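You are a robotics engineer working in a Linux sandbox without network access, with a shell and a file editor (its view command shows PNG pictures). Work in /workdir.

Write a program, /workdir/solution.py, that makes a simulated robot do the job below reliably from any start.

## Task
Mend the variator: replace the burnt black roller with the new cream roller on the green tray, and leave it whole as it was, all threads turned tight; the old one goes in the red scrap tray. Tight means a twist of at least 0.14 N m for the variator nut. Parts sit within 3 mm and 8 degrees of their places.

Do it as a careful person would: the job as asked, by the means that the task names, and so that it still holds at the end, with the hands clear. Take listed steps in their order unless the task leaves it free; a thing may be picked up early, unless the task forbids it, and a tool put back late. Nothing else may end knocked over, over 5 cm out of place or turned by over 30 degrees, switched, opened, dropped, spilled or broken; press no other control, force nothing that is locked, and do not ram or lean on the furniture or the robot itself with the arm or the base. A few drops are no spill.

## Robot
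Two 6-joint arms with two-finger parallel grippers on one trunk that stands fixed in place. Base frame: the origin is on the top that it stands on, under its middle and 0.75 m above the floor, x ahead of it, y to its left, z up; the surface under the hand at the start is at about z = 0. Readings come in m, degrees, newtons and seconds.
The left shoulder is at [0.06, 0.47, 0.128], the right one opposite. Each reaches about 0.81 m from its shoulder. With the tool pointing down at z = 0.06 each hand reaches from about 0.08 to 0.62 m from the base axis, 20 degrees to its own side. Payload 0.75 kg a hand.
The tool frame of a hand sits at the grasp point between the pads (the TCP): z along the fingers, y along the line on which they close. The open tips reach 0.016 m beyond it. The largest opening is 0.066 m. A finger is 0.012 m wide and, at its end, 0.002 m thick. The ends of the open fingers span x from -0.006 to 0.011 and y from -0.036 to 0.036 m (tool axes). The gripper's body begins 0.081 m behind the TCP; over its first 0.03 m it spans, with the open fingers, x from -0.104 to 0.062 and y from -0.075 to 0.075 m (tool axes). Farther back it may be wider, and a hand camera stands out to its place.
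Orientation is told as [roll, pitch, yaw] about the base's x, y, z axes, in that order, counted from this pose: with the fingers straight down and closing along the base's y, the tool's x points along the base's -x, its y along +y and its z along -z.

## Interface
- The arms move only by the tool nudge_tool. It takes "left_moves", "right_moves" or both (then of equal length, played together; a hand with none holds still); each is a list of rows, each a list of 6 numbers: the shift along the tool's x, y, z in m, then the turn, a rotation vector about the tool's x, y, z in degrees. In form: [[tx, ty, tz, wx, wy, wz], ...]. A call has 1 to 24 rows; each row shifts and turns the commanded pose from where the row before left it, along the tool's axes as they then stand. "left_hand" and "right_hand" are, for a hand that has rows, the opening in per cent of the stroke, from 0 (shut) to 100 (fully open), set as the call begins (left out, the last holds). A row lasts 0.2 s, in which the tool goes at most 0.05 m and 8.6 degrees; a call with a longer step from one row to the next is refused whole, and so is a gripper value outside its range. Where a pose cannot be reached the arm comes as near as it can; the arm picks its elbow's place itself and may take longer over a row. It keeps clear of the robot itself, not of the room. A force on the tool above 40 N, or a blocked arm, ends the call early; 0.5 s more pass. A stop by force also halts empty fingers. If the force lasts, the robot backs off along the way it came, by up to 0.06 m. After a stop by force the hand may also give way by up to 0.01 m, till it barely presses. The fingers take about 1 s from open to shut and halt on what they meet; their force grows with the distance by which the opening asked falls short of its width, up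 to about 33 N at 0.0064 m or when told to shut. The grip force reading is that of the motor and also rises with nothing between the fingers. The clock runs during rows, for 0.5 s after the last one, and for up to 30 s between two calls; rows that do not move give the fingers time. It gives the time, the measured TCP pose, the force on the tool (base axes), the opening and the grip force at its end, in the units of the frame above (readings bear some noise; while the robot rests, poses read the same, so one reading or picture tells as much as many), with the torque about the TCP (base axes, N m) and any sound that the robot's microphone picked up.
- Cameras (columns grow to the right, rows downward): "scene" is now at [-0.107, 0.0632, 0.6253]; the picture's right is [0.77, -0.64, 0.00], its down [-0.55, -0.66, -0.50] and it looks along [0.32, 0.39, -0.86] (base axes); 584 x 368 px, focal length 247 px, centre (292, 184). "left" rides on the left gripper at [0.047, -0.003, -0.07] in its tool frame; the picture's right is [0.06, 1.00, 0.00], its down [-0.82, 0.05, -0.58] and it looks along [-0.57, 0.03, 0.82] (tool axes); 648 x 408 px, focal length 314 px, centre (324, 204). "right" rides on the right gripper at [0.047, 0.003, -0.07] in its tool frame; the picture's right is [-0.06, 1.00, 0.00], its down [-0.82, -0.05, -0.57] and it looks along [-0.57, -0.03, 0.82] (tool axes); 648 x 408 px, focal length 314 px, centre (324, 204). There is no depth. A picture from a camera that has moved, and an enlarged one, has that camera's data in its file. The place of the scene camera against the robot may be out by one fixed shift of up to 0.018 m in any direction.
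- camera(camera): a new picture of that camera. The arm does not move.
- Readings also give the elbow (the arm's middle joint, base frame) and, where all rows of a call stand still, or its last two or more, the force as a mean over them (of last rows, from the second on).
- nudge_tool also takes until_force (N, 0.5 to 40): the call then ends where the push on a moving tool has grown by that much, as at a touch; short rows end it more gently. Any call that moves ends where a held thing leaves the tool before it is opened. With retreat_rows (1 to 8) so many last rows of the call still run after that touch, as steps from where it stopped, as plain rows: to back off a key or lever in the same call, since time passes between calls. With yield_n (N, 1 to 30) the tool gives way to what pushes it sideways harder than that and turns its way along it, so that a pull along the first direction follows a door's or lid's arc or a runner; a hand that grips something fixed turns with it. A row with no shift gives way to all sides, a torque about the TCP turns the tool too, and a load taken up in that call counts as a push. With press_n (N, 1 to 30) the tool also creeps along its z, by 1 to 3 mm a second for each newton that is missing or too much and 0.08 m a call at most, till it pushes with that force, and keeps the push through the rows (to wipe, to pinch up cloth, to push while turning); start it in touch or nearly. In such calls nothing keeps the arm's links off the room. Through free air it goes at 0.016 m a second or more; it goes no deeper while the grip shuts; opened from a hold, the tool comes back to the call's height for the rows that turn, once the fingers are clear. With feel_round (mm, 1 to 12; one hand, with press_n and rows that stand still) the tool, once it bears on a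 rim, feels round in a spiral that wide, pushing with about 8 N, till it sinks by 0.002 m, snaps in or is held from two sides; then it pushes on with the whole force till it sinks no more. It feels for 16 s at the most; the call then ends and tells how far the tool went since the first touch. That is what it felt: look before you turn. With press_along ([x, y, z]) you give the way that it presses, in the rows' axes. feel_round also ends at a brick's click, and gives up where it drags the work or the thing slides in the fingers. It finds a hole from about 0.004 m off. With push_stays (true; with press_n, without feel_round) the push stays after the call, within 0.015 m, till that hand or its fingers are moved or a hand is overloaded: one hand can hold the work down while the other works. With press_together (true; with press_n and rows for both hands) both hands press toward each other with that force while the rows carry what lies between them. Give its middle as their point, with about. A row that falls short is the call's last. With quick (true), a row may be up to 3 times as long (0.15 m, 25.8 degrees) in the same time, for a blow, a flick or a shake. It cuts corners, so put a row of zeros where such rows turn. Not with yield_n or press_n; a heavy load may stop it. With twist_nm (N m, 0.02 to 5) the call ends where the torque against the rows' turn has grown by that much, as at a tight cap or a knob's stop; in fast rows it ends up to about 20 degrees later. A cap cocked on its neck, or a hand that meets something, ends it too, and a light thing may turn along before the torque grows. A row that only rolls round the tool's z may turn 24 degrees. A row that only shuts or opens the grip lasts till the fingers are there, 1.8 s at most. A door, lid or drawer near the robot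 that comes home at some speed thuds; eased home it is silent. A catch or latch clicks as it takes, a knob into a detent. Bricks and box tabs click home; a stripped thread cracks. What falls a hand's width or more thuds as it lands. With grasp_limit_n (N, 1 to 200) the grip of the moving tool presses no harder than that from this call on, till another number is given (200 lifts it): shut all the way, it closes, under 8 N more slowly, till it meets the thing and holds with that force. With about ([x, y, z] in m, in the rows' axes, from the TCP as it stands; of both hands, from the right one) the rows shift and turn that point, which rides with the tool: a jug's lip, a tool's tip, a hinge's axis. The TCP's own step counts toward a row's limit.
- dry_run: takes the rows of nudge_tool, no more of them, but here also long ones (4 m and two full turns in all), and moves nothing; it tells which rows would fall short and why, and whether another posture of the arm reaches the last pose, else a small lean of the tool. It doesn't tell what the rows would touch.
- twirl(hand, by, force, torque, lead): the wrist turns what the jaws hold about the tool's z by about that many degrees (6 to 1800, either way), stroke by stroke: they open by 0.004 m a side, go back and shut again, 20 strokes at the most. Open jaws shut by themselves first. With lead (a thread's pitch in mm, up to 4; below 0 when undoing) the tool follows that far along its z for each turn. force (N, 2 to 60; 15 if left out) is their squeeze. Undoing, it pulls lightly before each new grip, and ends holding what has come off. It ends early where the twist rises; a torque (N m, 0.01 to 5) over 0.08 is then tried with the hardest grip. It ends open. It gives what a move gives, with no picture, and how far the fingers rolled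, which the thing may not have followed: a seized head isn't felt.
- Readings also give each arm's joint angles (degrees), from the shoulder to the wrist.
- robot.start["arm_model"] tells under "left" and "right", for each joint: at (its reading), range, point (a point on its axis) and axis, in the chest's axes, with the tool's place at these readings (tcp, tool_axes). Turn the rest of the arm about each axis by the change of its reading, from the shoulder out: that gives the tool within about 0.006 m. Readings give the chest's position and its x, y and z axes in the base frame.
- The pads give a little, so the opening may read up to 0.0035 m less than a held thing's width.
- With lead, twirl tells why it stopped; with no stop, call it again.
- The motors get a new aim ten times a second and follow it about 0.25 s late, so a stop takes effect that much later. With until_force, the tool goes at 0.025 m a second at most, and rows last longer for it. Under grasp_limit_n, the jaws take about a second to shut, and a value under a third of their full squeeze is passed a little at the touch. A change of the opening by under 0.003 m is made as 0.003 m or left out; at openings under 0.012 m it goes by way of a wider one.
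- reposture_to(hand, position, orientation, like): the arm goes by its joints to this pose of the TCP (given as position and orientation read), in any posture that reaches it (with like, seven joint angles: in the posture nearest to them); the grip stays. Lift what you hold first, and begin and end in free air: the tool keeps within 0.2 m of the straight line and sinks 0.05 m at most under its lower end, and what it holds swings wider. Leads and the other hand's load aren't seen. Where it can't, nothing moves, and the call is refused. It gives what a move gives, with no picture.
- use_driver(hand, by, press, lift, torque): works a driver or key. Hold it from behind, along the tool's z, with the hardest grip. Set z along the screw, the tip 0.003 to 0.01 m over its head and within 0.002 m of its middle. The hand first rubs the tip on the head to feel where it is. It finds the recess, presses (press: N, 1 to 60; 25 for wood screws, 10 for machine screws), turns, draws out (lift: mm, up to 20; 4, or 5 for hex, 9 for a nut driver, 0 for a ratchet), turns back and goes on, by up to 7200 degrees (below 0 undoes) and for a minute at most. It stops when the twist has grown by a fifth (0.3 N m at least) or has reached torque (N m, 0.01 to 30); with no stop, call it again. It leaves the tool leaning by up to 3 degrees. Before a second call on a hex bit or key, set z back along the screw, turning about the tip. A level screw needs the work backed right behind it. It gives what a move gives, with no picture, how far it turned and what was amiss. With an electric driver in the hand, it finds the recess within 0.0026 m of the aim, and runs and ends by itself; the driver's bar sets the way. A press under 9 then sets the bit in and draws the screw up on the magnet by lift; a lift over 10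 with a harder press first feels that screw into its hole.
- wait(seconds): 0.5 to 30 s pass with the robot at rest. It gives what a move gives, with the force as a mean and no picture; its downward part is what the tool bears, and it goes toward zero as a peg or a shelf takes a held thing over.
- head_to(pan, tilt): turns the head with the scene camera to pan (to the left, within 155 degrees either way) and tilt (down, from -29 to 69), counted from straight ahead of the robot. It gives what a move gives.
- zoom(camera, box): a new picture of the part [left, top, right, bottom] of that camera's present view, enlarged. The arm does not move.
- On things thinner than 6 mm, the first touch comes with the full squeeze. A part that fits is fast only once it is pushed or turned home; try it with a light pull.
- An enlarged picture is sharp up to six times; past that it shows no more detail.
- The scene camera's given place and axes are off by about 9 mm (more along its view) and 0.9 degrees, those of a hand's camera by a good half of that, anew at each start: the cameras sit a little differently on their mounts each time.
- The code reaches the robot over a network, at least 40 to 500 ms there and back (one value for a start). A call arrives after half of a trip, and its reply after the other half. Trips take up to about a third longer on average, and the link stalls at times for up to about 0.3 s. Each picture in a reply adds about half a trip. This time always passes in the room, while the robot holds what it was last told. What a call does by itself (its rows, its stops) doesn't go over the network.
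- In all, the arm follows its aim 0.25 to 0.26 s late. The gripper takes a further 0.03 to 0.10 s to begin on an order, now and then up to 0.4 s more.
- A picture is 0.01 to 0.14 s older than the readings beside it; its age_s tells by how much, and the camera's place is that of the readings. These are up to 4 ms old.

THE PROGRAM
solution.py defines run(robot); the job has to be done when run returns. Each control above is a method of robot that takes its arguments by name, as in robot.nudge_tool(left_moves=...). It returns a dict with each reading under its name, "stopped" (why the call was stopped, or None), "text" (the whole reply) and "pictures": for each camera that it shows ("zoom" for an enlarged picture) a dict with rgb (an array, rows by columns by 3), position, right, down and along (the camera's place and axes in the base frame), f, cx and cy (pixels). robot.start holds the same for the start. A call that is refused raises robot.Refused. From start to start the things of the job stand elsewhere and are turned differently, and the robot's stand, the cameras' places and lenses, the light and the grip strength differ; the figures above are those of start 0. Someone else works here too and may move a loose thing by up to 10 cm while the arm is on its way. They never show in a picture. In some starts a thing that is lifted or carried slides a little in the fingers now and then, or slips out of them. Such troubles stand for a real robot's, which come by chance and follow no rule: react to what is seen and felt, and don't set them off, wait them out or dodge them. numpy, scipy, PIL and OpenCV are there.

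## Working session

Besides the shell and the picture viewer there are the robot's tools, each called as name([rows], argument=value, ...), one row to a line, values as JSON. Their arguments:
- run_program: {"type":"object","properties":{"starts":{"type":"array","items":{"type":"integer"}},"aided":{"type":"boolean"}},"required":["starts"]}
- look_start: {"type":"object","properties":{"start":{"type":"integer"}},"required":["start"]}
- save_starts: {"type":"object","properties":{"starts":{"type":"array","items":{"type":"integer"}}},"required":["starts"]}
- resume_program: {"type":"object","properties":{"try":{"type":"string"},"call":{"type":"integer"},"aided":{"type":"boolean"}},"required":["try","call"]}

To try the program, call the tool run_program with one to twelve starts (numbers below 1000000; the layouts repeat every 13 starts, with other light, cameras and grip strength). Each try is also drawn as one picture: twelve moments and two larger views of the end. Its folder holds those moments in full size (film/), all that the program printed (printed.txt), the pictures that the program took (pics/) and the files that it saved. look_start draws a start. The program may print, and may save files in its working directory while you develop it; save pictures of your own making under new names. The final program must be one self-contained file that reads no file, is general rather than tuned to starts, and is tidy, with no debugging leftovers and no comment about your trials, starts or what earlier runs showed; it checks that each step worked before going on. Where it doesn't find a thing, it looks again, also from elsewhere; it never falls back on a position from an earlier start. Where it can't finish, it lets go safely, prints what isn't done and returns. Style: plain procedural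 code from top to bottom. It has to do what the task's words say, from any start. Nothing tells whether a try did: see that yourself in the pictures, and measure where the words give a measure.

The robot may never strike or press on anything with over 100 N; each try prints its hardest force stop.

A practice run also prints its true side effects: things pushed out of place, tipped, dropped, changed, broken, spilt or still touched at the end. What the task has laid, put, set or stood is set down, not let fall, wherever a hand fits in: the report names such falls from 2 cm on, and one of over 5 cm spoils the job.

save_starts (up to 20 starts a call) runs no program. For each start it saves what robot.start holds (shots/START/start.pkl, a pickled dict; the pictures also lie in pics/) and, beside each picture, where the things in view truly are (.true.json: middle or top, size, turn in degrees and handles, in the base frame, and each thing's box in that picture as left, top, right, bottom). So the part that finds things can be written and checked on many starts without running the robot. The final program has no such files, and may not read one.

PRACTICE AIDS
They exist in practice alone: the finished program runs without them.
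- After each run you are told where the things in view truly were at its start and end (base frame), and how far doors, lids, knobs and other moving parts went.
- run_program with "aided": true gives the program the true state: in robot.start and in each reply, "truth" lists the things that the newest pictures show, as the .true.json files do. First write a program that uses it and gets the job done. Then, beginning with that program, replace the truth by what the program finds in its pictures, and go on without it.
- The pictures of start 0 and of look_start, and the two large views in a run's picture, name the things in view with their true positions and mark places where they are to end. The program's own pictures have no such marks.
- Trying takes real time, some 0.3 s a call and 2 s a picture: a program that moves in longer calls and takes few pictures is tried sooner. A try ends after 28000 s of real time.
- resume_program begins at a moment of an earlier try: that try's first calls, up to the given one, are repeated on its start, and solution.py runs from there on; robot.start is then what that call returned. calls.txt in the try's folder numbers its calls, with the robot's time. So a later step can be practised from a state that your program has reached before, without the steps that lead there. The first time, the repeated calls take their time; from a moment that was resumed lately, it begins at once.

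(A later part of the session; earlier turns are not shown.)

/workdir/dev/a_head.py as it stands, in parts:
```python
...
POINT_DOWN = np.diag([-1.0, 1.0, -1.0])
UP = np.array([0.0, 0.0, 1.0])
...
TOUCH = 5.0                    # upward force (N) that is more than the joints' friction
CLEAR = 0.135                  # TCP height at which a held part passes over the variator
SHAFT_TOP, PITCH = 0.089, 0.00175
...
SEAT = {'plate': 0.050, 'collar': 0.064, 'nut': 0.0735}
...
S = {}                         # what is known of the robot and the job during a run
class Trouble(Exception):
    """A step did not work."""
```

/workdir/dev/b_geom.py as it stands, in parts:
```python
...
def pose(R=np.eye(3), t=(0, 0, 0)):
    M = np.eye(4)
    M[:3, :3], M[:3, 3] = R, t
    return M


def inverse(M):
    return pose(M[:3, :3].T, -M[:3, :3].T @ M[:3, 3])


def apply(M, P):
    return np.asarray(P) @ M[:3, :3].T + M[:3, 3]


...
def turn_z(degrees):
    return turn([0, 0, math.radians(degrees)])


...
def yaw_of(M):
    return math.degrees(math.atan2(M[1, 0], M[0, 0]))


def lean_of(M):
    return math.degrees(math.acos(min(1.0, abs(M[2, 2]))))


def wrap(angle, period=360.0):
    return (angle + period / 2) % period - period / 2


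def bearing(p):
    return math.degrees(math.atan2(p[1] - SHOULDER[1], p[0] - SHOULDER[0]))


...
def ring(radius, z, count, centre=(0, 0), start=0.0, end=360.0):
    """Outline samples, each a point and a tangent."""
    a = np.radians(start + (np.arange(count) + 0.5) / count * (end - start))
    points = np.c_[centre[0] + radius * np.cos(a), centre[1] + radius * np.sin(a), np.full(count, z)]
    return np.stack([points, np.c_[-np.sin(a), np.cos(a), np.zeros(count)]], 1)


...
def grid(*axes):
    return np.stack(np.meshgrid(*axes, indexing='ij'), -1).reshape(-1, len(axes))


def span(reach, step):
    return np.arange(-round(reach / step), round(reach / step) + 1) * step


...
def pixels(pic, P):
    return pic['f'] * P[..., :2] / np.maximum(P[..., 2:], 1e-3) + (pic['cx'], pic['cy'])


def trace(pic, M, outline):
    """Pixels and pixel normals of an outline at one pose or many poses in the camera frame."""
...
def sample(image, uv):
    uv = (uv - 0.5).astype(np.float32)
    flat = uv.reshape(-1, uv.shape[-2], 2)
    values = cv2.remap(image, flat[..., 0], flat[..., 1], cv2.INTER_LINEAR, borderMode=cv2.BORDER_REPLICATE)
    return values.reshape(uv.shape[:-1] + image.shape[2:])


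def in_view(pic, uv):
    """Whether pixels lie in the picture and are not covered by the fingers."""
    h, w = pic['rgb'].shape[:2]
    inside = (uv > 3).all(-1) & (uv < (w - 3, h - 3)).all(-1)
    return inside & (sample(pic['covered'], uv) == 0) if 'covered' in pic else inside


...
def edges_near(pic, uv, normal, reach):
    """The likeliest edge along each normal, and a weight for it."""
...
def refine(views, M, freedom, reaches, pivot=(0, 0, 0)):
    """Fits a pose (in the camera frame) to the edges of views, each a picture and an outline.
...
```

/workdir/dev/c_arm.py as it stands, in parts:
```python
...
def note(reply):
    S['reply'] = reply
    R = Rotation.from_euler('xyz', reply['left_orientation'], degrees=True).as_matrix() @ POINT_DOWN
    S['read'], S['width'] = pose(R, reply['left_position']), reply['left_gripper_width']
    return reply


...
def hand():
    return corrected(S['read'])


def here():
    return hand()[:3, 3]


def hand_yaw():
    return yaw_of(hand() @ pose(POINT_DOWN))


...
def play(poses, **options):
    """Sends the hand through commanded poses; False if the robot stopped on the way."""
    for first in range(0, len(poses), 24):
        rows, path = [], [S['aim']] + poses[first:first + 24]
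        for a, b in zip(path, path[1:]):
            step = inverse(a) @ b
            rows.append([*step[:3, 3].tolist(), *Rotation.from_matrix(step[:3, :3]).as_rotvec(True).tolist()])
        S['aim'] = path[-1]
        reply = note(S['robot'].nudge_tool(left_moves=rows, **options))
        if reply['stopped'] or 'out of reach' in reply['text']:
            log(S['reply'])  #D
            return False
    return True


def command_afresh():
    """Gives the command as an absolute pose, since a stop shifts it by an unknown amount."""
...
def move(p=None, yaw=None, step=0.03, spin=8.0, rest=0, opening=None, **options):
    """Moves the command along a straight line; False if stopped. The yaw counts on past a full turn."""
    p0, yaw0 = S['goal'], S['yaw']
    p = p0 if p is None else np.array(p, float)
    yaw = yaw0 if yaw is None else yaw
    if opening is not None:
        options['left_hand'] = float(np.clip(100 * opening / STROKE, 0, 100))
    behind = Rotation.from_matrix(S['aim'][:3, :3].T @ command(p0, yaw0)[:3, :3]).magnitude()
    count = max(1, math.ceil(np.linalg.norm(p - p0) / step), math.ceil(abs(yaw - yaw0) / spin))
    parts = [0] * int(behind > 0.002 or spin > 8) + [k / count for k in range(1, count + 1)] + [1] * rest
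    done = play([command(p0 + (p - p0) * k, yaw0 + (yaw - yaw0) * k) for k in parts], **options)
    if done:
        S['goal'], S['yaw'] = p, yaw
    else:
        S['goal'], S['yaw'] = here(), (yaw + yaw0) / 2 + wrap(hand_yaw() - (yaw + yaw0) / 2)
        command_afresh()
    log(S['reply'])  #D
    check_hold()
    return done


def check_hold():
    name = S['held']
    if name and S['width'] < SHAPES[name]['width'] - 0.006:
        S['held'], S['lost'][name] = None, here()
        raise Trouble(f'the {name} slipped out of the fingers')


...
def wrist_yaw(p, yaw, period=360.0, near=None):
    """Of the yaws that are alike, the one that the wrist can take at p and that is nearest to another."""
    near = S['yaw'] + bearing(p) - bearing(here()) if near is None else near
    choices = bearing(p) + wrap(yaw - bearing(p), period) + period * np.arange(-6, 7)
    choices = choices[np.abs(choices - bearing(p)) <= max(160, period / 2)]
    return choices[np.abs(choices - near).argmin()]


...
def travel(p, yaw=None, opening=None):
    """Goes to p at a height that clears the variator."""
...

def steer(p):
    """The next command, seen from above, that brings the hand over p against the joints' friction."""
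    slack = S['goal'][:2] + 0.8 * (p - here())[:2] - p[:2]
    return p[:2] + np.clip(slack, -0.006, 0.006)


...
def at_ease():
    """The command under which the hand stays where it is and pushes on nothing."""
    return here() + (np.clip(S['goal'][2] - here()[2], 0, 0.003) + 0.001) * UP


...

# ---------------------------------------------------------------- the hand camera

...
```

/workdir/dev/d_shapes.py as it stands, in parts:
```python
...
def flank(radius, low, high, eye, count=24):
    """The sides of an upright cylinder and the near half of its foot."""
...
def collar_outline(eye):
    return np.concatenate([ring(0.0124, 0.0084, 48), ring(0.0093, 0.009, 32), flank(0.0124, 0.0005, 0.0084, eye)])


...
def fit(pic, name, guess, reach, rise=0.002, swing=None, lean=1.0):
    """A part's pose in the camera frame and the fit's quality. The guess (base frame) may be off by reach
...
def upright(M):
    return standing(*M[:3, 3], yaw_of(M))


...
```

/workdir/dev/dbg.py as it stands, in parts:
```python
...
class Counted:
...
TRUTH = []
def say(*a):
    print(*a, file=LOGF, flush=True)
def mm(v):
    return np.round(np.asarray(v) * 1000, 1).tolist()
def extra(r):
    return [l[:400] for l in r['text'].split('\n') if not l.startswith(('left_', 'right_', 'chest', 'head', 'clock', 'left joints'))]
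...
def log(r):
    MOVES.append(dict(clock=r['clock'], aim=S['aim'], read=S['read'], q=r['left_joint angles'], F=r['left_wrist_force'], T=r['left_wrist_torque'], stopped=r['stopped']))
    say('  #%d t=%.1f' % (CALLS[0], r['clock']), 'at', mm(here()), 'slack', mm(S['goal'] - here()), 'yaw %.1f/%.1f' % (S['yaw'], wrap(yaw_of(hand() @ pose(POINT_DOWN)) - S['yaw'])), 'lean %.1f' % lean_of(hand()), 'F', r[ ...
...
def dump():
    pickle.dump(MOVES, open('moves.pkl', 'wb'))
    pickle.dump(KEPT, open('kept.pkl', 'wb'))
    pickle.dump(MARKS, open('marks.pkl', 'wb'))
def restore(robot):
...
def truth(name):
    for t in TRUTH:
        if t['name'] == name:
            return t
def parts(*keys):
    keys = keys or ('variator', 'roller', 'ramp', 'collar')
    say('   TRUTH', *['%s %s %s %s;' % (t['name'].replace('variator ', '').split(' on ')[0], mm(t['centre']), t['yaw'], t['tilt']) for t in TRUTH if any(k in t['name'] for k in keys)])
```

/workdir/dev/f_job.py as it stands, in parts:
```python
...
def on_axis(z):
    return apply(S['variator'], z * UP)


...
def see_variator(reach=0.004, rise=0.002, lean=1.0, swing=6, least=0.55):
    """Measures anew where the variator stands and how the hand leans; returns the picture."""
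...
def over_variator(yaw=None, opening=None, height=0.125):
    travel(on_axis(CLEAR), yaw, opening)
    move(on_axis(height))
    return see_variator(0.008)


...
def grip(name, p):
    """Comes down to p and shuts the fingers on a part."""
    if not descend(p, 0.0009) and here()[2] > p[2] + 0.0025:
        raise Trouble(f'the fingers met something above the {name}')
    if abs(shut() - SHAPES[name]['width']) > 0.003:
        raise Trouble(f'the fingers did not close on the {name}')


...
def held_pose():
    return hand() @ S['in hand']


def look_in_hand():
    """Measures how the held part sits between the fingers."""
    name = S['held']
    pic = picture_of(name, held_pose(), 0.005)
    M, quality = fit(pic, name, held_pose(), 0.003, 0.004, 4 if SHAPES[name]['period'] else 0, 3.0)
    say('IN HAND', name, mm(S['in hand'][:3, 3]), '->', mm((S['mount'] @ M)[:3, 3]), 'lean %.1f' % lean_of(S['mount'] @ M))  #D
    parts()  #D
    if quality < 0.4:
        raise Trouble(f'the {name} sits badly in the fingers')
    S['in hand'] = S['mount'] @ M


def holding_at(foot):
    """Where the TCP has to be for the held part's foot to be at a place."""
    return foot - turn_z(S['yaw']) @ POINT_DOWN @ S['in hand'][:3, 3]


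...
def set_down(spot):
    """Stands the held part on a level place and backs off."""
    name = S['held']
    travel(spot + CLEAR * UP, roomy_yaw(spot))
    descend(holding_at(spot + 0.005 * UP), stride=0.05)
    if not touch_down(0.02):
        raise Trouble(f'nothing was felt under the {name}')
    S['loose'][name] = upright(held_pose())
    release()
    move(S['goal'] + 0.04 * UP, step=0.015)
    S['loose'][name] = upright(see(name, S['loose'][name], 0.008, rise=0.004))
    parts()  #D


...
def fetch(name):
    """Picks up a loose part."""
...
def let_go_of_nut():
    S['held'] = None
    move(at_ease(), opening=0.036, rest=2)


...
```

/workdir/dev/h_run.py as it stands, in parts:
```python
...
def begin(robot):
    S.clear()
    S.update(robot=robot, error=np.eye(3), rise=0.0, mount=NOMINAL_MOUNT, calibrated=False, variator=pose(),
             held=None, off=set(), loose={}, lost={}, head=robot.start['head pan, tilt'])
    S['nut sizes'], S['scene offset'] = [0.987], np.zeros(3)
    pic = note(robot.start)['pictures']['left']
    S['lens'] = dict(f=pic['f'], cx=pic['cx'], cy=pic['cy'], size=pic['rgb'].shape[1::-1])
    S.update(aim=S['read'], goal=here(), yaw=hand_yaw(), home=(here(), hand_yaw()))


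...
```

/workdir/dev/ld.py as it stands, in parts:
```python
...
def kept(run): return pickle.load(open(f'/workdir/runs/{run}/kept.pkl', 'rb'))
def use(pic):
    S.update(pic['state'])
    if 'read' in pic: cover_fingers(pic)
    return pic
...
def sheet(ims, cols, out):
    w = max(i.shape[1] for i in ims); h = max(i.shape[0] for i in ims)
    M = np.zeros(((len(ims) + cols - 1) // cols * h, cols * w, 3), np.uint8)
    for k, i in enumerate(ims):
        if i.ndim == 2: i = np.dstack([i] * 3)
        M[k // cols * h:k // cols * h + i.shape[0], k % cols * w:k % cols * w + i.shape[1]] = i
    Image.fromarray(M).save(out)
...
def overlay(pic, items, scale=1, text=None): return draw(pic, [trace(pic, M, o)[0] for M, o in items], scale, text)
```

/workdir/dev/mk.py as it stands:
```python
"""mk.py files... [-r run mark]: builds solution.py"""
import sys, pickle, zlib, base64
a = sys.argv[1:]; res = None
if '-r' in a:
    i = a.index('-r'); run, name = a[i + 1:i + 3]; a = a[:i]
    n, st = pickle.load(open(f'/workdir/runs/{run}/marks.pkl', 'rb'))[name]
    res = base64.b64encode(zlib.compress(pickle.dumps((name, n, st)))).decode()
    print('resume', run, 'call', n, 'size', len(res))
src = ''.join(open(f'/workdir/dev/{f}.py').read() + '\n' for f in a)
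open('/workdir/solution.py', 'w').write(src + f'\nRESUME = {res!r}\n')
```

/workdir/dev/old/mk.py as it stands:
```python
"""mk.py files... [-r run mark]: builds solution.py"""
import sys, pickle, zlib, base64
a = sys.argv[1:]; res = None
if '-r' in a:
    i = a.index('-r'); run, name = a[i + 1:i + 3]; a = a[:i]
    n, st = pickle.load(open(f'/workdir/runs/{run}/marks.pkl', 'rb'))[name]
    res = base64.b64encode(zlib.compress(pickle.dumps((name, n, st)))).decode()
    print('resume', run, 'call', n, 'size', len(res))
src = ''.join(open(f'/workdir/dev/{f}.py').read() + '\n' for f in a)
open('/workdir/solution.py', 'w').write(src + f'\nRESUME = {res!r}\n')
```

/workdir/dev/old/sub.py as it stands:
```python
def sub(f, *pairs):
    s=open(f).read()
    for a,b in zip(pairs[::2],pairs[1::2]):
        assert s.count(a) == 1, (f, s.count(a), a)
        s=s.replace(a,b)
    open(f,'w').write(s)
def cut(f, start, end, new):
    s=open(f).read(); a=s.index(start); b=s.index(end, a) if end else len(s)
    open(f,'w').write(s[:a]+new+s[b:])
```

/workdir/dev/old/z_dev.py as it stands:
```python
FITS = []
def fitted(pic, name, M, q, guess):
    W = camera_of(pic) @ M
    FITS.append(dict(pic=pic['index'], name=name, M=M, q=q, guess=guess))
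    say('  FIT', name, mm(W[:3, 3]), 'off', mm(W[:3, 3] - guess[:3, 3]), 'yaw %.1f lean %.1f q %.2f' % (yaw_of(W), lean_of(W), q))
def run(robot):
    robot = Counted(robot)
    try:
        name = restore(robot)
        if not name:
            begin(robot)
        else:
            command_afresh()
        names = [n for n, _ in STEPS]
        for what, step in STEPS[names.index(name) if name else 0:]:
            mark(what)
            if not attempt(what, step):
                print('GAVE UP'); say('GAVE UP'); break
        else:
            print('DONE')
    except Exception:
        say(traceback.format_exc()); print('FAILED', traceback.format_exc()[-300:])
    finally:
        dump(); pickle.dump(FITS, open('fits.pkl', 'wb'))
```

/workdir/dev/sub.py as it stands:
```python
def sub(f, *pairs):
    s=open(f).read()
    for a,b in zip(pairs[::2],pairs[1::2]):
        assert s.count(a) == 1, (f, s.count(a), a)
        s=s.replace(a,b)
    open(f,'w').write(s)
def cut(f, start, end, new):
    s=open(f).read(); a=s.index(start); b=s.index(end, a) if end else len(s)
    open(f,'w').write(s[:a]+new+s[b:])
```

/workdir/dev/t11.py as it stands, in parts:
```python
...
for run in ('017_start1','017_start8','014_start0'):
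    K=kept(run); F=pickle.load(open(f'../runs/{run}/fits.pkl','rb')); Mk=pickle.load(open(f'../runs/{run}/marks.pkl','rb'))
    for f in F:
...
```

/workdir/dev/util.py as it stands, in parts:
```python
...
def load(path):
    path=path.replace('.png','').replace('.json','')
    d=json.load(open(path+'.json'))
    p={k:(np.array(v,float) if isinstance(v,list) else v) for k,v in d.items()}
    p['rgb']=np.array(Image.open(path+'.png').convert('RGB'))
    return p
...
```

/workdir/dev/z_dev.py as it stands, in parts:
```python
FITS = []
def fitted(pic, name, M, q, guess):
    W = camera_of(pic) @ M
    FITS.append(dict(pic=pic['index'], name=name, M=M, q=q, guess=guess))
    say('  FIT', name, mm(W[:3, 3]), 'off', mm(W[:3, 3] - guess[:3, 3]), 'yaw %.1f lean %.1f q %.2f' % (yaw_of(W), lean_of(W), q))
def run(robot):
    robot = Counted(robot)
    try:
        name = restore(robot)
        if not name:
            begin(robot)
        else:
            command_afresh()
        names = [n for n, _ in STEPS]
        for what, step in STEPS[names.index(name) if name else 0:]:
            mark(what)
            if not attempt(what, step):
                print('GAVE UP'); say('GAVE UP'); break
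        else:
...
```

View /tmp/v.png

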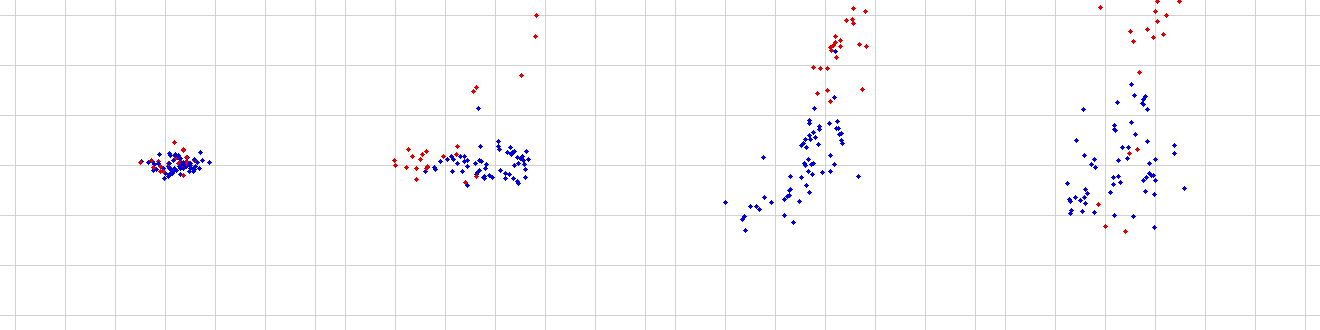

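```bash
cd /workdir/dev && cat > /tmp/e.py <<'EOF'
exec(open('sub.py').read())
cut('c_arm.py', "def steer(p):", "# ---------------------------------------------------------------- the hand camera", '''def upward_force():
    return S['reply']['left_wrist_force'][2]


def descend(p, steer=True, stride=0.02, touch=TOUCH):
    """Comes down to the height of p in ever shorter steps; False if the hand meets something before.

    The joints have play, so the hand is steered toward p only while it keeps sinking."""
    for _ in range(60):
        miss = p - here()
        if miss[2] > -0.0006:
            return True
        down = min(stride, max(-0.5 * miss[2], min(-miss[2], 0.002)))
        aside = np.clip(0.65 * miss[:2], -0.4 * down, 0.4 * down) * (steer and S['sinking'])
        goal = (*(S['goal'][:2] + aside), min(S['goal'][2], here()[2] + 0.001) - down)
        guard = dict(until_force=12) if down > 0.004 else {}
        if not move(goal, step=0.005, **guard) or upward_force() > touch:
            return False
        if S['goal'][2] < here()[2] - 0.025:
            break
    S['goal'] = here()
    command_afresh()
    raise Trouble('the hand does not get down there')


def touch_down(depth, stride=0.0015):
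    """Goes on straight down by depth at the most; whether the hand met something."""
    return not descend(here() - depth * UP, False, stride, np.clip(upward_force() + 3, 3, TOUCH))


def go_up(by, force=18):
    return move((*S['goal'][:2], here()[2] + by + 0.006), step=0.005, until_force=force)


def feel_in():
    """Circles under a light push until the held part drops past the edge that it rests on."""
    note(S['robot'].nudge_tool(left_moves=[[0.0] * 6] * 2, press_n=4, feel_round=2.5))
    log(S['reply'])  #D
    S['goal'] = here()
    command_afresh()
    check_hold()


def shut():
    move(opening=0, rest=4)
    return S['width']


def release(by=0.012):
    S['held'] = None
    move(opening=S['width'] + by, rest=3)


''')
sub('c_arm.py', "    p0, yaw0 = S['goal'], S['yaw']\n", "    p0, yaw0, height = S['goal'], S['yaw'], here()[2]\n",
"    log(S['reply'])  #D\n    check_hold()\n    return done", "    if abs(p[2] - p0[2]) > 1e-6:\n        S['sinking'] = done and here()[2] < height - 0.0005\n    log(S['reply'])  #D\n    check_hold()\n    return done")
sub('f_job.py', "if not descend(p, 0.0009) and", "if not descend(p) and",
"descend(holding_at(spot + 0.005 * UP), stride=0.05)", "descend(holding_at(spot + 0.004 * UP), stride=0.05)",
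"    move(at_ease(), opening=0.036, rest=2)", "    move(opening=0.036, rest=2)")
sub('h_run.py', "held=None, off=set()", "sinking=False, held=None, off=set()")
EOF
python /tmp/e.py; cat > x9.py <<'EOF'
def run(robot):
    robot = Counted(robot)
    try:
        what = restore(robot); S['sinking'] = False
        command_afresh()
        for name in ('plate', 'collar'):
            if name == 'plate':
                over_variator(bearing(on_axis(0)), 0.04)
            fetch(name)
            travel(on_axis(CLEAR), wrist_yaw(on_axis(0), yaw_of(S['variator']) - yaw_of(pose(POINT_DOWN) @ S['in hand'])))
            R = turn_z(bearing(on_axis(0)))
            for r, t in [(0, 0), (.7, 0), (-.7, 0), (0, .7), (0, -.7), (1.3, 0), (-1.3, 0), (0, 1.3), (0, -1.3), (0, 0), (1.5, 0, ), (0, 1.5), (-1.5, 0), (0, 0)]:
                move(holding_at(on_axis(SHAFT_TOP + 0.02)) + 0.006 * UP)
                move(holding_at(on_axis(SHAFT_TOP + 0.01)), step=0.01)
                look_in_hand()
                if name == 'collar':
                    see_variator()
                ok = descend(holding_at(on_axis(0.074) + R @ (r / 1000, t / 1000, 0)))
                believed = lambda: mm(R.T @ (held_pose()[:3, 3] - on_axis(0)))
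                before = believed()
                hit = not ok or touch_down(0.007, 0.001)
                say('POKE', name, (r, t), before, believed(), 'HIT' if hit else 'pass', S['reply']['left_wrist_force'], 'lean in hand %.1f' % lean_of(S['in hand']), [(t['tilt']) for t in TRUTH if name in t['name'] and 'clutch' not in t['name']])
                if hit and abs(r) + abs(t) == 1.5:
                    feel_in()
                    say('POKE   felt', believed(), S['reply']['left_wrist_force'], [(t['tilt']) for t in TRUTH if name in t['name'] and 'clutch' not in t['name']])
                if not (r or t) and not hit and say is None: break
                last = hit
                go_up(0.025)
            for _ in range(5):
                move(holding_at(on_axis(SHAFT_TOP + 0.01)), step=0.01)
                if descend(holding_at(on_axis(0.074))) and not touch_down(0.007, 0.001): break
                go_up(0.035)
            descend(holding_at(on_axis(SEAT[name] + 0.002)), False); touch_down(0.008)
            release(); S['off'].remove(name); go_up(0.125 - here()[2]); see_variator(); parts()
    except Exception:
        say(traceback.format_exc()); print('FAILED', traceback.format_exc()[-300:])
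    finally:
        dump()
EOF
cd ..; python dev/mk.py a_head b_geom c_arm d_shapes e_find f_job h_run dbg x9 -r 021_start9 'put on the ramp plate'
```

```text
resume 021_start9 call 231 size 139736
```

resume_program(try="021_start9", call=231, aided=true)

```text
start 9: the program ran to its end; ended at 332 s after 6 calls; force stops 0; side effects: none; picture: runs/022_start9/film.png
truly, at the start (base frame, m): variator pulley on its stand middle [0.283, 0.322, 0.045], turned -55.0 degrees; cream roller middle [0.231, 0.112, 0.014], turned -166.0 degrees; ramp plate middle [0.283, 0.322, 0.057], turned -55.0 degrees; variator nut middle [0.283, 0.322, 0.08], turned -55.0 degrees; scrap top [0.354, 0.161, 0.004], turned -90.0 degrees; clutch pressure plate middle [0.49, -0.328, 0.017], turned -80.0 degrees; cardboard scrap middle [0.53, -0.541, 0.001], turned -90.0 degrees; blue flat screwdriver middle [0.545, -0.361, 0.009], turned 93.0 degrees; worn brake shoe middle [0.475, -0.31, 0.013], turned 38.0 degrees; emery stick middle [0.394, -0.27, 0.003], turned 8.0 degrees; green wire middle [0.461, 0.581, 0.078]; gear lever middle [0.629, -0.365, 0.026], turned -88.0 degrees; primary gear middle [0.666, -0.446, 0.059], turned -12.0 degrees; starter motor middle [0.661, -0.363, 0.036], turned -117.0 degrees; clutch plate middle [0.618, -0.29, 0.039], turned -72.0 degrees; float bowl middle [0.425, -0.187, 0.018], turned -120.0 degrees
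truly, at the end (base frame, m): variator pulley on its stand middle [0.283, 0.323, 0.045], turned -54.0 degrees; cream roller middle [0.304, 0.295, 0.04], turned -54.0 degrees; cream roller middle [0.319, 0.327, 0.04], turned 6.0 degrees; cream roller middle [0.297, 0.356, 0.04], turned 66.0 degrees; cream roller middle [0.262, 0.352, 0.04], turned 126.0 degrees; cream roller middle [0.248, 0.319, 0.04], turned -174.0 degrees; cream roller middle [0.269, 0.289, 0.04], turned -86.0 degrees; ramp plate middle [0.096, 0.273, 0.007], turned -99.0 degrees; spacer collar middle [0.289, 0.457, 0.005], turned -25.0 degrees; variator nut middle [0.195, 0.233, 0.007], turned -24.0 degrees; burnt black roller middle [0.347, 0.161, 0.014], turned 5.0 degrees; scrap top [0.354, 0.161, 0.004], turned -90.0 degrees; red scrap tray middle [0.354, 0.161, 0.009], turned -90.0 degrees; green tray middle [0.231, 0.112, 0.006], turned -78.0 degrees; clutch pressure plate middle [0.49, -0.328, 0.017], turned -80.0 degrees; cardboard scrap middle [0.53, -0.541, 0.001], turned -90.0 degrees
FAILED , line 689, in see_variator
    M, quality = fit(pic, name, S['variator'], *spread)
                 ~~~^^^^^^^^^^^^^^^^^^^^^^^^^^^^^^^^^^^
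  File "solution.py", line 604, in fit
    fitted(pic, name, M, quality, guess)  #D
    ^^^^^^
NameError: name 'fitted' is not defined. Did you mean: 'filter'?
```

```bash
cd /workdir && grep POKE runs/022_start9/log.txt | sed 's/, /,/g; s/POKE //; s/lean in hand/L/'
```

```text
(no output)
```

```bash
cd /workdir/dev && python - <<'EOF'
s=open('z_dev.py').read(); k=s.index('def run(robot)')
open('dbg.py','a').write(s[:k]); open('z_dev.py','w').write(s[k:])
EOF
cd ..; python dev/mk.py a_head b_geom c_arm d_shapes e_find f_job h_run dbg x9 -r 021_start9 'put on the ramp plate'
```

```text
resume 021_start9 call 231 size 139736
```

resume_program(try="021_start9", call=231, aided=true)

```text
start 9: the program ran to its end; ended at 867 s after 476 calls; force stops 0; side effects: none; picture: runs/023_start9/film.png
truly, at the start (base frame, m): variator pulley on its stand middle [0.283, 0.322, 0.045], turned -55.0 degrees; cream roller middle [0.231, 0.112, 0.014], turned -166.0 degrees; ramp plate middle [0.283, 0.322, 0.057], turned -55.0 degrees; variator nut middle [0.283, 0.322, 0.08], turned -55.0 degrees; scrap top [0.354, 0.161, 0.004], turned -90.0 degrees; clutch pressure plate middle [0.49, -0.328, 0.017], turned -80.0 degrees; cardboard scrap middle [0.53, -0.541, 0.001], turned -90.0 degrees; blue flat screwdriver middle [0.545, -0.361, 0.009], turned 93.0 degrees; worn brake shoe middle [0.475, -0.31, 0.013], turned 38.0 degrees; emery stick middle [0.394, -0.27, 0.003], turned 8.0 degrees; green wire middle [0.461, 0.581, 0.078]; gear lever middle [0.629, -0.365, 0.026], turned -88.0 degrees; primary gear middle [0.666, -0.446, 0.059], turned -12.0 degrees; starter motor middle [0.661, -0.363, 0.036], turned -117.0 degrees; clutch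 plate middle [0.618, -0.29, 0.039], turned -72.0 degrees; float bowl middle [0.425, -0.187, 0.018], turned -120.0 degrees
truly, at the end (base frame, m): variator pulley on its stand middle [0.283, 0.323, 0.045], turned -54.0 degrees; cream roller middle [0.304, 0.295, 0.04], turned -54.0 degrees; cream roller middle [0.262, 0.352, 0.04], turned 126.0 degrees; cream roller middle [0.248, 0.319, 0.04], turned -174.0 degrees; cream roller middle [0.269, 0.29, 0.04], turned 53.0 degrees; ramp plate middle [0.283, 0.323, 0.057], turned -55.0 degrees; spacer collar middle [0.283, 0.323, 0.069], turned -56.0 degrees; variator nut middle [0.195, 0.233, 0.007], turned -24.0 degrees; burnt black roller middle [0.347, 0.161, 0.014], turned 5.0 degrees; scrap top [0.354, 0.161, 0.004], turned -90.0 degrees; red scrap tray middle [0.354, 0.161, 0.009], turned -90.0 degrees; green tray middle [0.231, 0.112, 0.006], turned -78.0 degrees; clutch pressure plate middle [0.49, -0.328, 0.017], turned -80.0 degrees; cardboard scrap middle [0.53, -0.541, 0.001], turned -90.0 degrees; blue flat screwdriver middle [0.545, -0.361, 0.009], turned 93.0 degrees; steel brake shoe middle [0.517, 0.22, 0.051], turned 45.0 degrees
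```

```bash
cd /workdir && grep POKE runs/023_start9/log.txt | sed 's/, /,/g; s/POKE //; s/lean in hand/L/'
```

```text
plate (0,0) [-0.5,0.7,74.3] [-0.0,-0.1,67.5] pass [-0.1,-0.9,0.0] L 0.7 [1]
plate (0.7,0) [0.5,-0.6,73.8] [1.3,-0.5,70.1] HIT [-2.5,1.0,3.9] L 0.8 [1]
plate (-0.7,0) [-1.1,-0.6,74.2] [0.1,-0.6,67.7] pass [0.2,1.4,0.2] L 0.7 [0]
plate (0,0.7) [0.2,1.1,74.3] [0.4,0.7,69.8] HIT [-0.2,-1.1,3.6] L 0.7 [0]
plate (0,-0.7) [-0.2,-1.5,74.2] [-0.2,-1.0,67.6] pass [2.3,0.4,0.6] L 0.8 [0]
plate (1.3,0) [0.7,-0.6,73.4] [0.4,-0.5,64.7] pass [-1.3,0.3,1.0] L 0.8 [0]
plate (-1.3,0) [-0.9,0.9,73.1] [-0.3,-0.8,66.1] pass [1.0,-1.3,-0.1] L 0.7 [0]
plate (0,1.3) [1.1,1.8,73.1] [-0.1,-0.2,66.3] pass [0.7,-1.0,-0.2] L 0.8 [0]
plate (0,-1.3) [-0.6,-1.4,74.0] [0.1,-1.0,67.4] pass [0.2,0.5,0.8] L 0.9 [0]
plate (0,0) [-0.1,-0.2,73.5] [0.4,-0.8,65.8] pass [0.2,0.6,1.2] L 0.9 [0]
plate (1.5,0) [0.9,-0.9,74.0] [1.4,-0.4,70.0] HIT [-1.5,0.7,5.9] L 0.9 [0]
  felt [0.0,-0.7,49.7] [1.2,-0.9,8.0] [0]
plate (0,1.5) [0.3,1.3,73.0] [0.2,-0.2,65.9] pass [-0.3,-0.4,0.6] L 0.8 [0]
plate (-1.5,0) [-1.3,-0.0,74.1] [-0.5,-0.2,66.8] pass [2.3,-1.3,0.4] L 0.8 [0]
plate (0,0) [0.2,-0.1,74.2] [-0.4,-0.4,67.6] pass [0.7,-1.7,1.1] L 0.8 [0]
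collar (0,0) [-0.1,0.1,74.3] [-0.4,0.2,67.8] pass [0.7,0.2,2.5] L 1.2 [1]
collar (0.7,0) [0.8,-0.6,74.2] [1.0,-0.2,70.7] HIT [-1.1,1.1,6.3] L 1.1 [1]
collar (-0.7,0) [-0.9,-0.3,73.6] [-0.8,-0.6,70.0] HIT [0.8,0.9,4.8] L 1.6 [1]
collar (0,0.7) [-1.3,1.0,74.1] [-1.7,0.4,67.2] pass [1.7,-1.0,1.6] L 1.6 [1]
collar (0,-0.7) [-0.6,-1.2,74.0] [-0.6,-1.0,70.5] HIT [2.3,-0.5,4.3] L 1.5 [1]
collar (1.3,0) [1.2,0.1,74.2] [1.4,-0.5,70.8] HIT [-0.5,1.6,6.5] L 1.5 [2]
collar (-1.3,0) [-1.4,-0.1,74.2] [-0.5,0.1,67.3] pass [0.4,-1.0,2.5] L 3.3 [3]
collar (0,1.3) [-0.5,0.9,74.3] [-0.1,1.0,70.3] HIT [-0.4,-2.3,4.7] L 3.3 [3]
collar (0,-1.3) [-0.2,-1.1,73.5] [-0.4,-1.0,70.6] HIT [1.7,0.3,4.7] L 3.3 [3]
collar (0,0) [-0.5,0.3,74.6] [0.7,0.5,70.2] HIT [-2.0,0.3,6.0] L 3.3 [3]
collar (1.5,0) [1.7,0.5,74.4] [1.6,0.7,70.8] HIT [-2.4,-1.3,6.4] L 3.3 [3]
  felt [-0.2,0.6,65.3] [0.6,-0.9,4.9] [3]
collar (0,1.5) [-0.7,1.8,74.5] [0.3,1.6,70.8] HIT [-1.0,-1.6,4.8] L 2.8 [2]
  felt [-0.6,0.0,64.2] [1.8,-1.0,8.6] [0]
collar (-1.5,0) [-1.6,-0.3,74.0] [-1.5,-0.2,67.4] pass [1.2,-2.2,2.6] L 3.6 [0]
collar (0,0) [0.1,-0.3,73.9] [0.2,-0.3,71.3] HIT [-1.0,1.1,5.1] L 3.9 [0]
```

```bash
cd /workdir/dev && python - <<'EOF'
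exec(open('sub.py').read())
cut('x9.py', "            for r, t in [", "                move(holding_at(on_axis(SHAFT_TOP + 0.02))", "            for r, t, how in [(1.8, 0, 0), (0, 1.8, 0), (-2.2, 0, 0), (0, -1.8, 0), (1.8, 0, 1), (0, 1.8, 1), (-2.2, 0, 1), (0, -1.8, 1)]:\n")
cut('x9.py', "                if hit and abs(r)", "                go_up(0.025)\n", """                if hit:
                    t0 = S['reply']['clock']
                    note(robot.nudge_tool(left_moves=[[0, 0, 0.0001 * how, 0, 0, 0]] * 20, press_n=3, yield_n=1))
                    say('POKE   pressed', how, believed(), S['reply']['left_wrist_force'], 'dt %.1f' % (S['reply']['clock'] - t0), 'lean %.1f yaw %.1f' % (lean_of(hand()), wrap(hand_yaw() - S['yaw'])), [(t['tilt']) for t in TRUTH if name in t['name'] and 'clutch' not in t['name']], truth('variator pulley on its stand')['centre'], extra(S['reply']))
                    S['goal'] = here(); command_afresh()
""")
sub('x9.py', "go_up(0.025)", "go_up(0.1 - held_pose()[2, 3])")
sub('f_job.py', "    M, quality = fit(pic, name, held_pose(), 0.003,", "    M, quality = fit(pic, name, upright(held_pose()), 0.003,")
EOF
cd ..; python dev/mk.py a_head b_geom c_arm d_shapes e_find f_job h_run dbg x9 -r 021_start9 'put on the ramp plate'
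```

```text
resume 021_start9 call 231 size 139736
```

resume_program(try="021_start9", call=231, aided=true)

```text
start 9: the program ran to its end; ended at 733 s after 319 calls; force stops 0; side effects: none; picture: runs/024_start9/film.png
truly, at the start (base frame, m): variator pulley on its stand middle [0.283, 0.322, 0.045], turned -55.0 degrees; cream roller middle [0.231, 0.112, 0.014], turned -166.0 degrees; ramp plate middle [0.283, 0.322, 0.057], turned -55.0 degrees; variator nut middle [0.283, 0.322, 0.08], turned -55.0 degrees; scrap top [0.354, 0.161, 0.004], turned -90.0 degrees; clutch pressure plate middle [0.49, -0.328, 0.017], turned -80.0 degrees; cardboard scrap middle [0.53, -0.541, 0.001], turned -90.0 degrees; blue flat screwdriver middle [0.545, -0.361, 0.009], turned 93.0 degrees; worn brake shoe middle [0.475, -0.31, 0.013], turned 38.0 degrees; emery stick middle [0.394, -0.27, 0.003], turned 8.0 degrees; green wire middle [0.461, 0.581, 0.078]; gear lever middle [0.629, -0.365, 0.026], turned -88.0 degrees; primary gear middle [0.666, -0.446, 0.059], turned -12.0 degrees; starter motor middle [0.661, -0.363, 0.036], turned -117.0 degrees; clutch plate middle [0.618, -0.29, 0.039], turned -72.0 degrees; float bowl middle [0.425, -0.187, 0.018], turned -120.0 degrees
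truly, at the end (base frame, m): variator pulley on its stand middle [0.283, 0.323, 0.045], turned -54.0 degrees; cream roller middle [0.304, 0.295, 0.04], turned -54.0 degrees; cream roller middle [0.262, 0.352, 0.04], turned 126.0 degrees; cream roller middle [0.248, 0.319, 0.04], turned -174.0 degrees; cream roller middle [0.269, 0.289, 0.04], turned 56.0 degrees; ramp plate middle [0.283, 0.323, 0.057], turned -54.0 degrees; spacer collar middle [0.283, 0.323, 0.069], turned -56.0 degrees; variator nut middle [0.195, 0.233, 0.007], turned -24.0 degrees; burnt black roller middle [0.347, 0.161, 0.014], turned 5.0 degrees; scrap top [0.354, 0.161, 0.004], turned -90.0 degrees; red scrap tray middle [0.354, 0.161, 0.009], turned -90.0 degrees; green tray middle [0.231, 0.112, 0.006], turned -78.0 degrees; clutch pressure plate middle [0.49, -0.328, 0.017], turned -80.0 degrees; cardboard scrap middle [0.53, -0.541, 0.001], turned -90.0 degrees; blue flat screwdriver middle [0.545, -0.361, 0.009], turned 93.0 degrees; steel brake shoe middle [0.517, 0.22, 0.051], turned 45.0 degrees
```

```bash
cd /workdir && grep POKE runs/024_start9/log.txt | sed 's/, /,/g; s/POKE //; s/lean in hand/L/' | cut -c1-260
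```

```text
plate (1.8,0) [1.3,0.5,74.0] [1.3,0.5,70.4] HIT [-1.5,-1.0,4.5] L 1.1 [1]
  pressed 0 [0.6,0.5,69.5] [-1.3,-1.6,3.0] dt 4.7 lean 0.6 yaw -0.3 [1] [0.283,0.323,0.045] []
plate (0,1.8) [-0.3,2.0,73.2] [-0.2,-0.2,64.9] pass [-1.0,-2.4,1.1] L 1.1 [1]
plate (-2.2,0) [-1.9,-0.2,74.2] [-0.2,-0.6,67.5] pass [1.5,-1.9,0.5] L 1.1 [1]
plate (0,-1.8) [0.3,-2.2,73.7] [0.1,-0.9,69.2] HIT [0.3,2.2,5.4] L 1.3 [1]
  pressed 0 [-0.4,-0.9,53.6] [2.3,-0.6,0.0] dt 4.8 lean 0.2 yaw -0.1 [1] [0.283,0.323,0.045] []
plate (1.8,0) [1.0,-0.2,74.0] [1.0,0.3,69.7] HIT [-1.6,-0.8,5.0] L 0.6 [0]
  pressed 1 [0.6,-0.2,69.1] [-1.3,1.3,3.0] dt 4.9 lean 0.7 yaw -0.2 [0] [0.283,0.323,0.045] []
plate (0,1.8) [-0.6,1.9,74.5] [-0.1,2.5,71.6] HIT [0.3,-0.8,4.4] L 0.7 [0]
  pressed 1 [-0.1,2.7,71.5] [-0.8,0.0,3.1] dt 4.8 lean 0.5 yaw -0.2 [0] [0.283,0.323,0.045] []
plate (-2.2,0) [-2.2,0.1,73.5] [-0.5,-0.6,66.3] pass [3.1,-1.2,0.2] L 0.7 [1]
plate (0,-1.8) [-0.4,-2.4,73.8] [0.1,-0.7,69.2] HIT [0.8,1.4,3.3] L 0.7 [0]
  pressed 1 [0.0,-0.3,49.8] [-0.8,0.1,5.5] dt 4.8 lean 0.3 yaw -0.2 [0] [0.283,0.323,0.045] []
collar (1.8,0) [1.4,-0.3,73.1] [1.9,-0.2,70.9] HIT [-0.4,-0.3,6.0] L 1.1 [1]
  pressed 0 [1.2,-0.2,70.1] [-1.0,1.1,3.3] dt 4.8 lean 0.3 yaw 0.1 [1] [0.283,0.323,0.045] []
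collar (0,1.8) [-0.3,2.3,74.3] [-0.2,2.1,71.3] HIT [-1.2,-1.3,5.4] L 1.4 [1]
  pressed 0 [-0.4,1.1,70.4] [-0.5,-1.7,4.7] dt 4.7 lean 0.3 yaw -0.0 [1] [0.283,0.323,0.045] []
collar (-2.2,0) [-3.1,-0.1,73.2] [-1.2,-0.3,70.3] HIT [2.0,-0.5,4.9] L 1.2 [1]
  pressed 0 [-0.9,-0.2,70.0] [2.3,-0.7,3.9] dt 4.8 lean 0.1 yaw 0.1 [1] [0.283,0.323,0.045] []
collar (0,-1.8) [0.7,-2.4,74.2] [0.3,-0.7,70.1] HIT [0.7,1.3,5.2] L 0.8 [0]
  pressed 0 [0.3,-0.6,64.6] [0.9,0.5,7.4] dt 4.8 lean 0.4 yaw 0.1 [0] [0.283,0.323,0.045] []
collar (1.8,0) [1.1,-0.0,74.3] [0.9,-0.2,69.9] HIT [-0.4,0.3,6.0] L 0.7 [0]
  pressed 1 [0.5,-0.2,65.6] [0.2,0.4,1.5] dt 4.8 lean 0.7 yaw 0.1 [2] [0.283,0.323,0.045] []
collar (0,1.8) [-0.2,1.9,72.3] [0.3,0.3,69.5] HIT [-1.9,0.0,8.4] L 1.3 [1]
  pressed 1 [0.0,0.3,64.7] [1.7,-2.5,5.8] dt 4.8 lean 0.1 yaw -0.2 [0] [0.283,0.323,0.045] []
collar (-2.2,0) [-2.5,0.1,74.3] [-1.0,-0.2,70.3] HIT [1.6,-0.5,5.1] L 0.6 [0]
  pressed 1 [-0.2,-0.2,66.4] [3.1,-1.2,2.3] dt 4.8 lean 0.2 yaw -0.1 [0] [0.283,0.323,0.045] []
collar (0,-1.8) [-0.2,-2.4,74.6] [-0.0,-1.5,70.6] HIT [0.7,0.7,5.7] L 0.5 [0]
  pressed 1 [-0.0,-0.7,69.6] [2.0,0.8,4.7] dt 4.7 lean 0.1 yaw -0.2 [1] [0.283,0.323,0.045] []
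```

```bash
cd /workdir/dev && cat > /tmp/t.py <<'EOF'
exec(open('ld.py').read())
for s in (1,2,3,4,5,6,9,10,11,12):
    run=f'021_start{s}'; K=kept(run); F=pickle.load(open(f'../runs/{run}/fits.pkl','rb'))
    out={}
    for f in F:
        if f['q']<0.4: continue
        pic=use(K[f['pic']])
        if f['name'] in('collar','nut'):
            uv=pixels(pic,apply(f['M'],ring(0.0108 if f['name']=='collar' else 0.009,0.009 if f['name']=='collar' else 0.013,24)[:,0]))
            c=sample(pic['rgb'],uv[None])[0].astype(float)[in_view(pic,uv[None])[0]]
            out.setdefault(f['name'],[]).append(np.median((c[:,1]-c[:,2])/(c[:,0]+20)))
        elif 'roller' in f['name']:
            uv=pixels(pic,apply(f['M'],grid(span(0.004,0.002),span(0.004,0.002),[0.0195])))
            out.setdefault(f['name'],[]).append(np.median(sample(pic['rgb'],uv[None])[0].sum(1)))
    sh=[l for l in open(f'../runs/{run}/log.txt') if l.startswith('SHADES')][0]
    import re
    v=sorted(float(x) for x in re.findall(r'(\d+\.\d+)\)',sh))
    print(s,[int(x) for x in v],{k:(round(min(x),2),round(max(x),2)) for k,x in ((k,[float(y) for y in x]) for k,x in out.items())})
EOF
python /tmp/t.py; cd ..; grep -h "IN HAND" runs/021_start*/log.txt | awk '{n=$3; if($4=="roller") n=$3"r"; l=$NF; c[n]++; s[n]+=l; if(l>m[n]) m[n]=l} END{for(n in c) print n,c[n],s[n]/c[n],m[n]}'; for n in nut collar plate "old roller" "new roller" roller open closed; do echo -n "$n: "; grep -h "FIT $n \[" runs/021_start*/log.txt | awk '{print $NF}' | sort -n | awk '{a[NR]=$1} END{print NR, a[1],a[2],a[3],a[4],a[5],a[int(NR*.1)+1],a[int(NR/2)],a[NR]}'; done
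```

```text
1 [184, 484, 535, 574, 589, 681] {'nut': (0.01, 0.01), 'collar': (0.33, 0.38), 'old roller': (124.0, 135.0), 'new roller': (375.0, 610.0), 'roller': (562.0, 562.0)}
2 [263, 601, 711, 728, 744, 756] {'nut': (0.02, 0.03), 'collar': (0.35, 0.41), 'old roller': (171.0, 241.0), 'new roller': (609.0, 762.0), 'roller': (716.0, 716.0)}
3 [273, 738, 762, 763, 764, 765] {'nut': (-0.02, -0.01), 'collar': (0.43, 0.46), 'old roller': (199.0, 236.0), 'new roller': (603.0, 763.0), 'roller': (701.0, 701.0)}
4 [150, 453, 462, 546, 593, 654] {'nut': (-0.06, -0.04), 'collar': (0.33, 0.4), 'old roller': (94.0, 132.0), 'new roller': (343.0, 604.0), 'roller': (531.0, 531.0)}
5 [201, 560, 641, 714, 730, 759] {'nut': (-0.01, 0.0), 'collar': (0.33, 0.39), 'old roller': (148.0, 162.0), 'new roller': (617.0, 738.0), 'roller': (740.0, 740.0)}
6 [188, 511, 545, 583, 647, 722] {'nut': (-0.0, 0.01), 'collar': (0.38, 0.41), 'old roller': (99.0, 146.0), 'new roller': (494.0, 684.0), 'roller': (609.0, 609.0)}
9 [214, 514, 677, 707, 726, 750] {'nut': (0.01, 0.02), 'collar': (0.36, 0.4), 'old roller': (63.0, 162.0), 'new roller': (331.0, 684.0), 'roller': (721.0, 721.0)}
10 [257, 590, 749, 750, 750, 754] {'nut': (-0.09, -0.06), 'collar': (0.43, 0.46), 'old roller': (101.0, 219.0), 'new roller': (381.0, 710.0), 'roller': (682.0, 682.0)}
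11 [240, 641, 681, 691, 716, 738] {'nut': (-0.01, 0.0), 'collar': (0.38, 0.44), 'old roller': (168.0, 180.0), 'new roller': (596.0, 753.0), 'roller': (691.0, 691.0)}
12 [226, 672, 695, 719, 753, 759] {'nut': (-0.01, 0.01), 'collar': (0.4, 0.44), 'old roller': (108.0, 169.0), 'new roller': (358.0, 682.0), 'roller': (670.0, 670.0)}
oldr 10 0.56 1.1
nut 26 0.857692 2.4
plate 39 0.8 3.3
newr 21 0.466667 1.3
collar 32 0.778125 1.4
nut: 55 0.02 0.02 0.02 0.57 0.58 0.59 0.68 0.85
collar: 66 0.48 0.48 0.52 0.52 0.52 0.53 0.58 0.64
plate: 84 0.23 0.65 0.70 0.71 0.72 0.73 0.78 0.89
old roller: 20 0.69 0.70 0.71 0.71 0.73 0.71 0.74 0.78
new roller: 51 0.56 0.59 0.62 0.63 0.64 0.65 0.76 0.81
roller: 10 0.79 0.81 0.81 0.83 0.83 0.81 0.83 0.84
open: 87 0.49 0.67 0.71 0.71 0.72 0.74 0.79 0.90
closed: 259 0.67 0.67 0.68 0.71 0.71 0.75 0.82 0.94
```

```bash
cd /workdir/dev && cat > /tmp/t.py <<'EOF'
exec(open('ld.py').read())
ims=[]
for s in (1,3,10):
    run=f'021_start{s}'; K=kept(run); F=[f for f in pickle.load(open(f'../runs/{run}/fits.pkl','rb')) if f['name']=='collar']
    for f in (F[2],F[3],F[5]):
        pic=use(K[f['pic']]); M=f['M']; o=collar_outline(inverse(M)[:3,3])
        im=overlay(pic,[(M,o)],1,'%.2f'%f['q']); c=pixels(pic,apply(M,[0,0,.005])).astype(int)
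        ims.append(np.ascontiguousarray(im[max(0,c[1]-170):c[1]+170,max(0,c[0]-170):c[0]+170]))
sheet(ims[:6],3,'/tmp/v.png')
EOF
python /tmp/t.py
```

```text
(no output)
```

View /tmp/v.png

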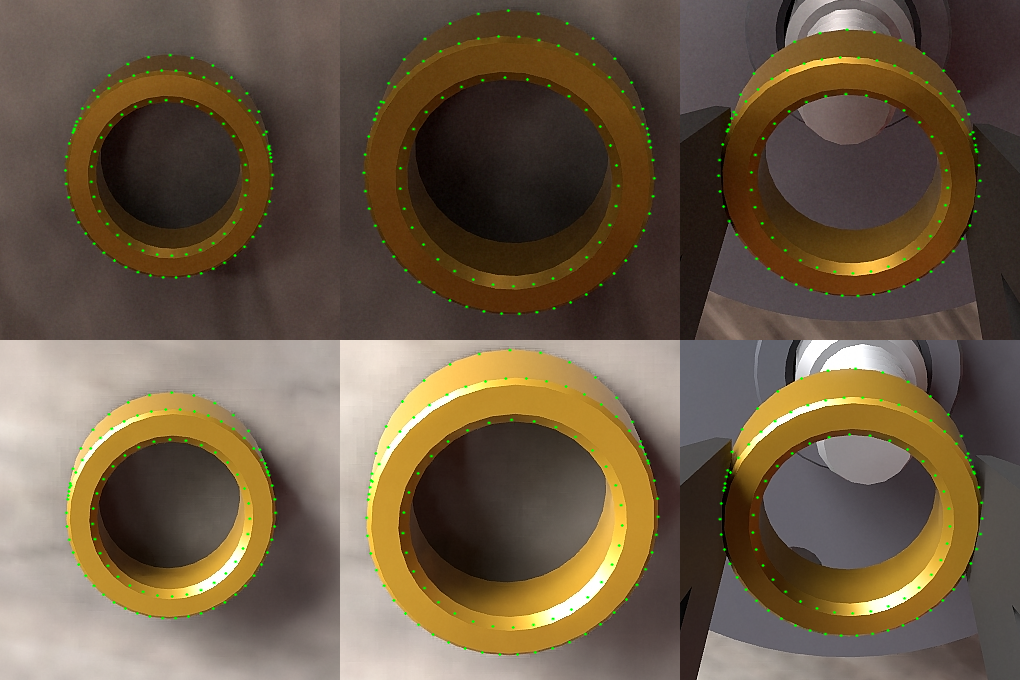

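```bash
cd /workdir/dev && cat > /tmp/t.py <<'EOF'
exec(open('ld.py').read())
D=[]
for s in (1,2,3,4,5,6,9,10,12):
    run=f'021_start{s}'; K=kept(run); F=[f for f in pickle.load(open(f'../runs/{run}/fits.pkl','rb')) if f['name']=='collar']
    for f in F[:6]: D.append([use(K[f['pic']]),f['M'],f])
def share(fn):
    t=0
    for pic,M,_ in D:
        o=fn(inverse(M)[:3,3]); uv,n=trace(pic,M,o); q,w=edges_near(pic,uv,n,2)
        t+=(w*np.exp(-(((q-uv)*n).sum(1)/0.9)**2)).sum()/in_view(pic,uv).sum()
    return t/len(D)
P=dict(outer=(0.0125,0.0083),otop=(0.0118,0.009),itop=(0.0097,0.009),bore=(0.0087,0.008),foot=(0.0125,0.0007))
def part(k,r,z,eye):
    return flank(r,z,0.0083,eye)[:12] if k=='foot' else ring(r,z,36)
for it in range(3):
    for d in D:
        pic,M,_=d; eye=inverse(M)[:3,3]
        d[1],q=refine([(pic,np.concatenate([part(k,*P[k],eye) for k in P]))],M,[.001,.001,.002,1,1,.01],(4,3,2,2),(0,0,.005))
    for k in P:
        r,z=P[k]
        c=[(share(lambda e:part(k,r+a,z+b,e)),r+a,z+b) for a in ([0] if k in('outer','foot') else span(.0002,.0001)) for b in ([0] if k=='itop' else span(.0004,.0002))]
        b=max(c); P[k]=b[1:]; print(k,'%.2f %.4f %.4f'%b,end='; ')
    print()
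sh=np.array([(inverse(f['M'])@M)[:3,3] for _,M,f in D]); print(mm(sh.mean(0)),mm(sh.std(0)))
EOF
python /tmp/t.py
```

```text
outer 0.46 0.0125 0.0083; otop 0.70 0.0120 0.0090; itop 0.80 0.0097 0.0090; bore 0.80 0.0088 0.0080; foot 0.80 0.0125 0.0007; 
outer 0.52 0.0125 0.0083; otop 0.74 0.0120 0.0090; itop 0.85 0.0097 0.0090; bore 0.88 0.0088 0.0080; foot 0.83 0.0125 0.0007; 
outer 0.52 0.0125 0.0083; otop 0.74 0.0120 0.0090; itop 0.85 0.0097 0.0090; bore 0.88 0.0088 0.0080; foot 0.83 0.0125 0.0007; 
[0.1, -0.1, -0.4] [0.1, 0.1, 0.3]
```

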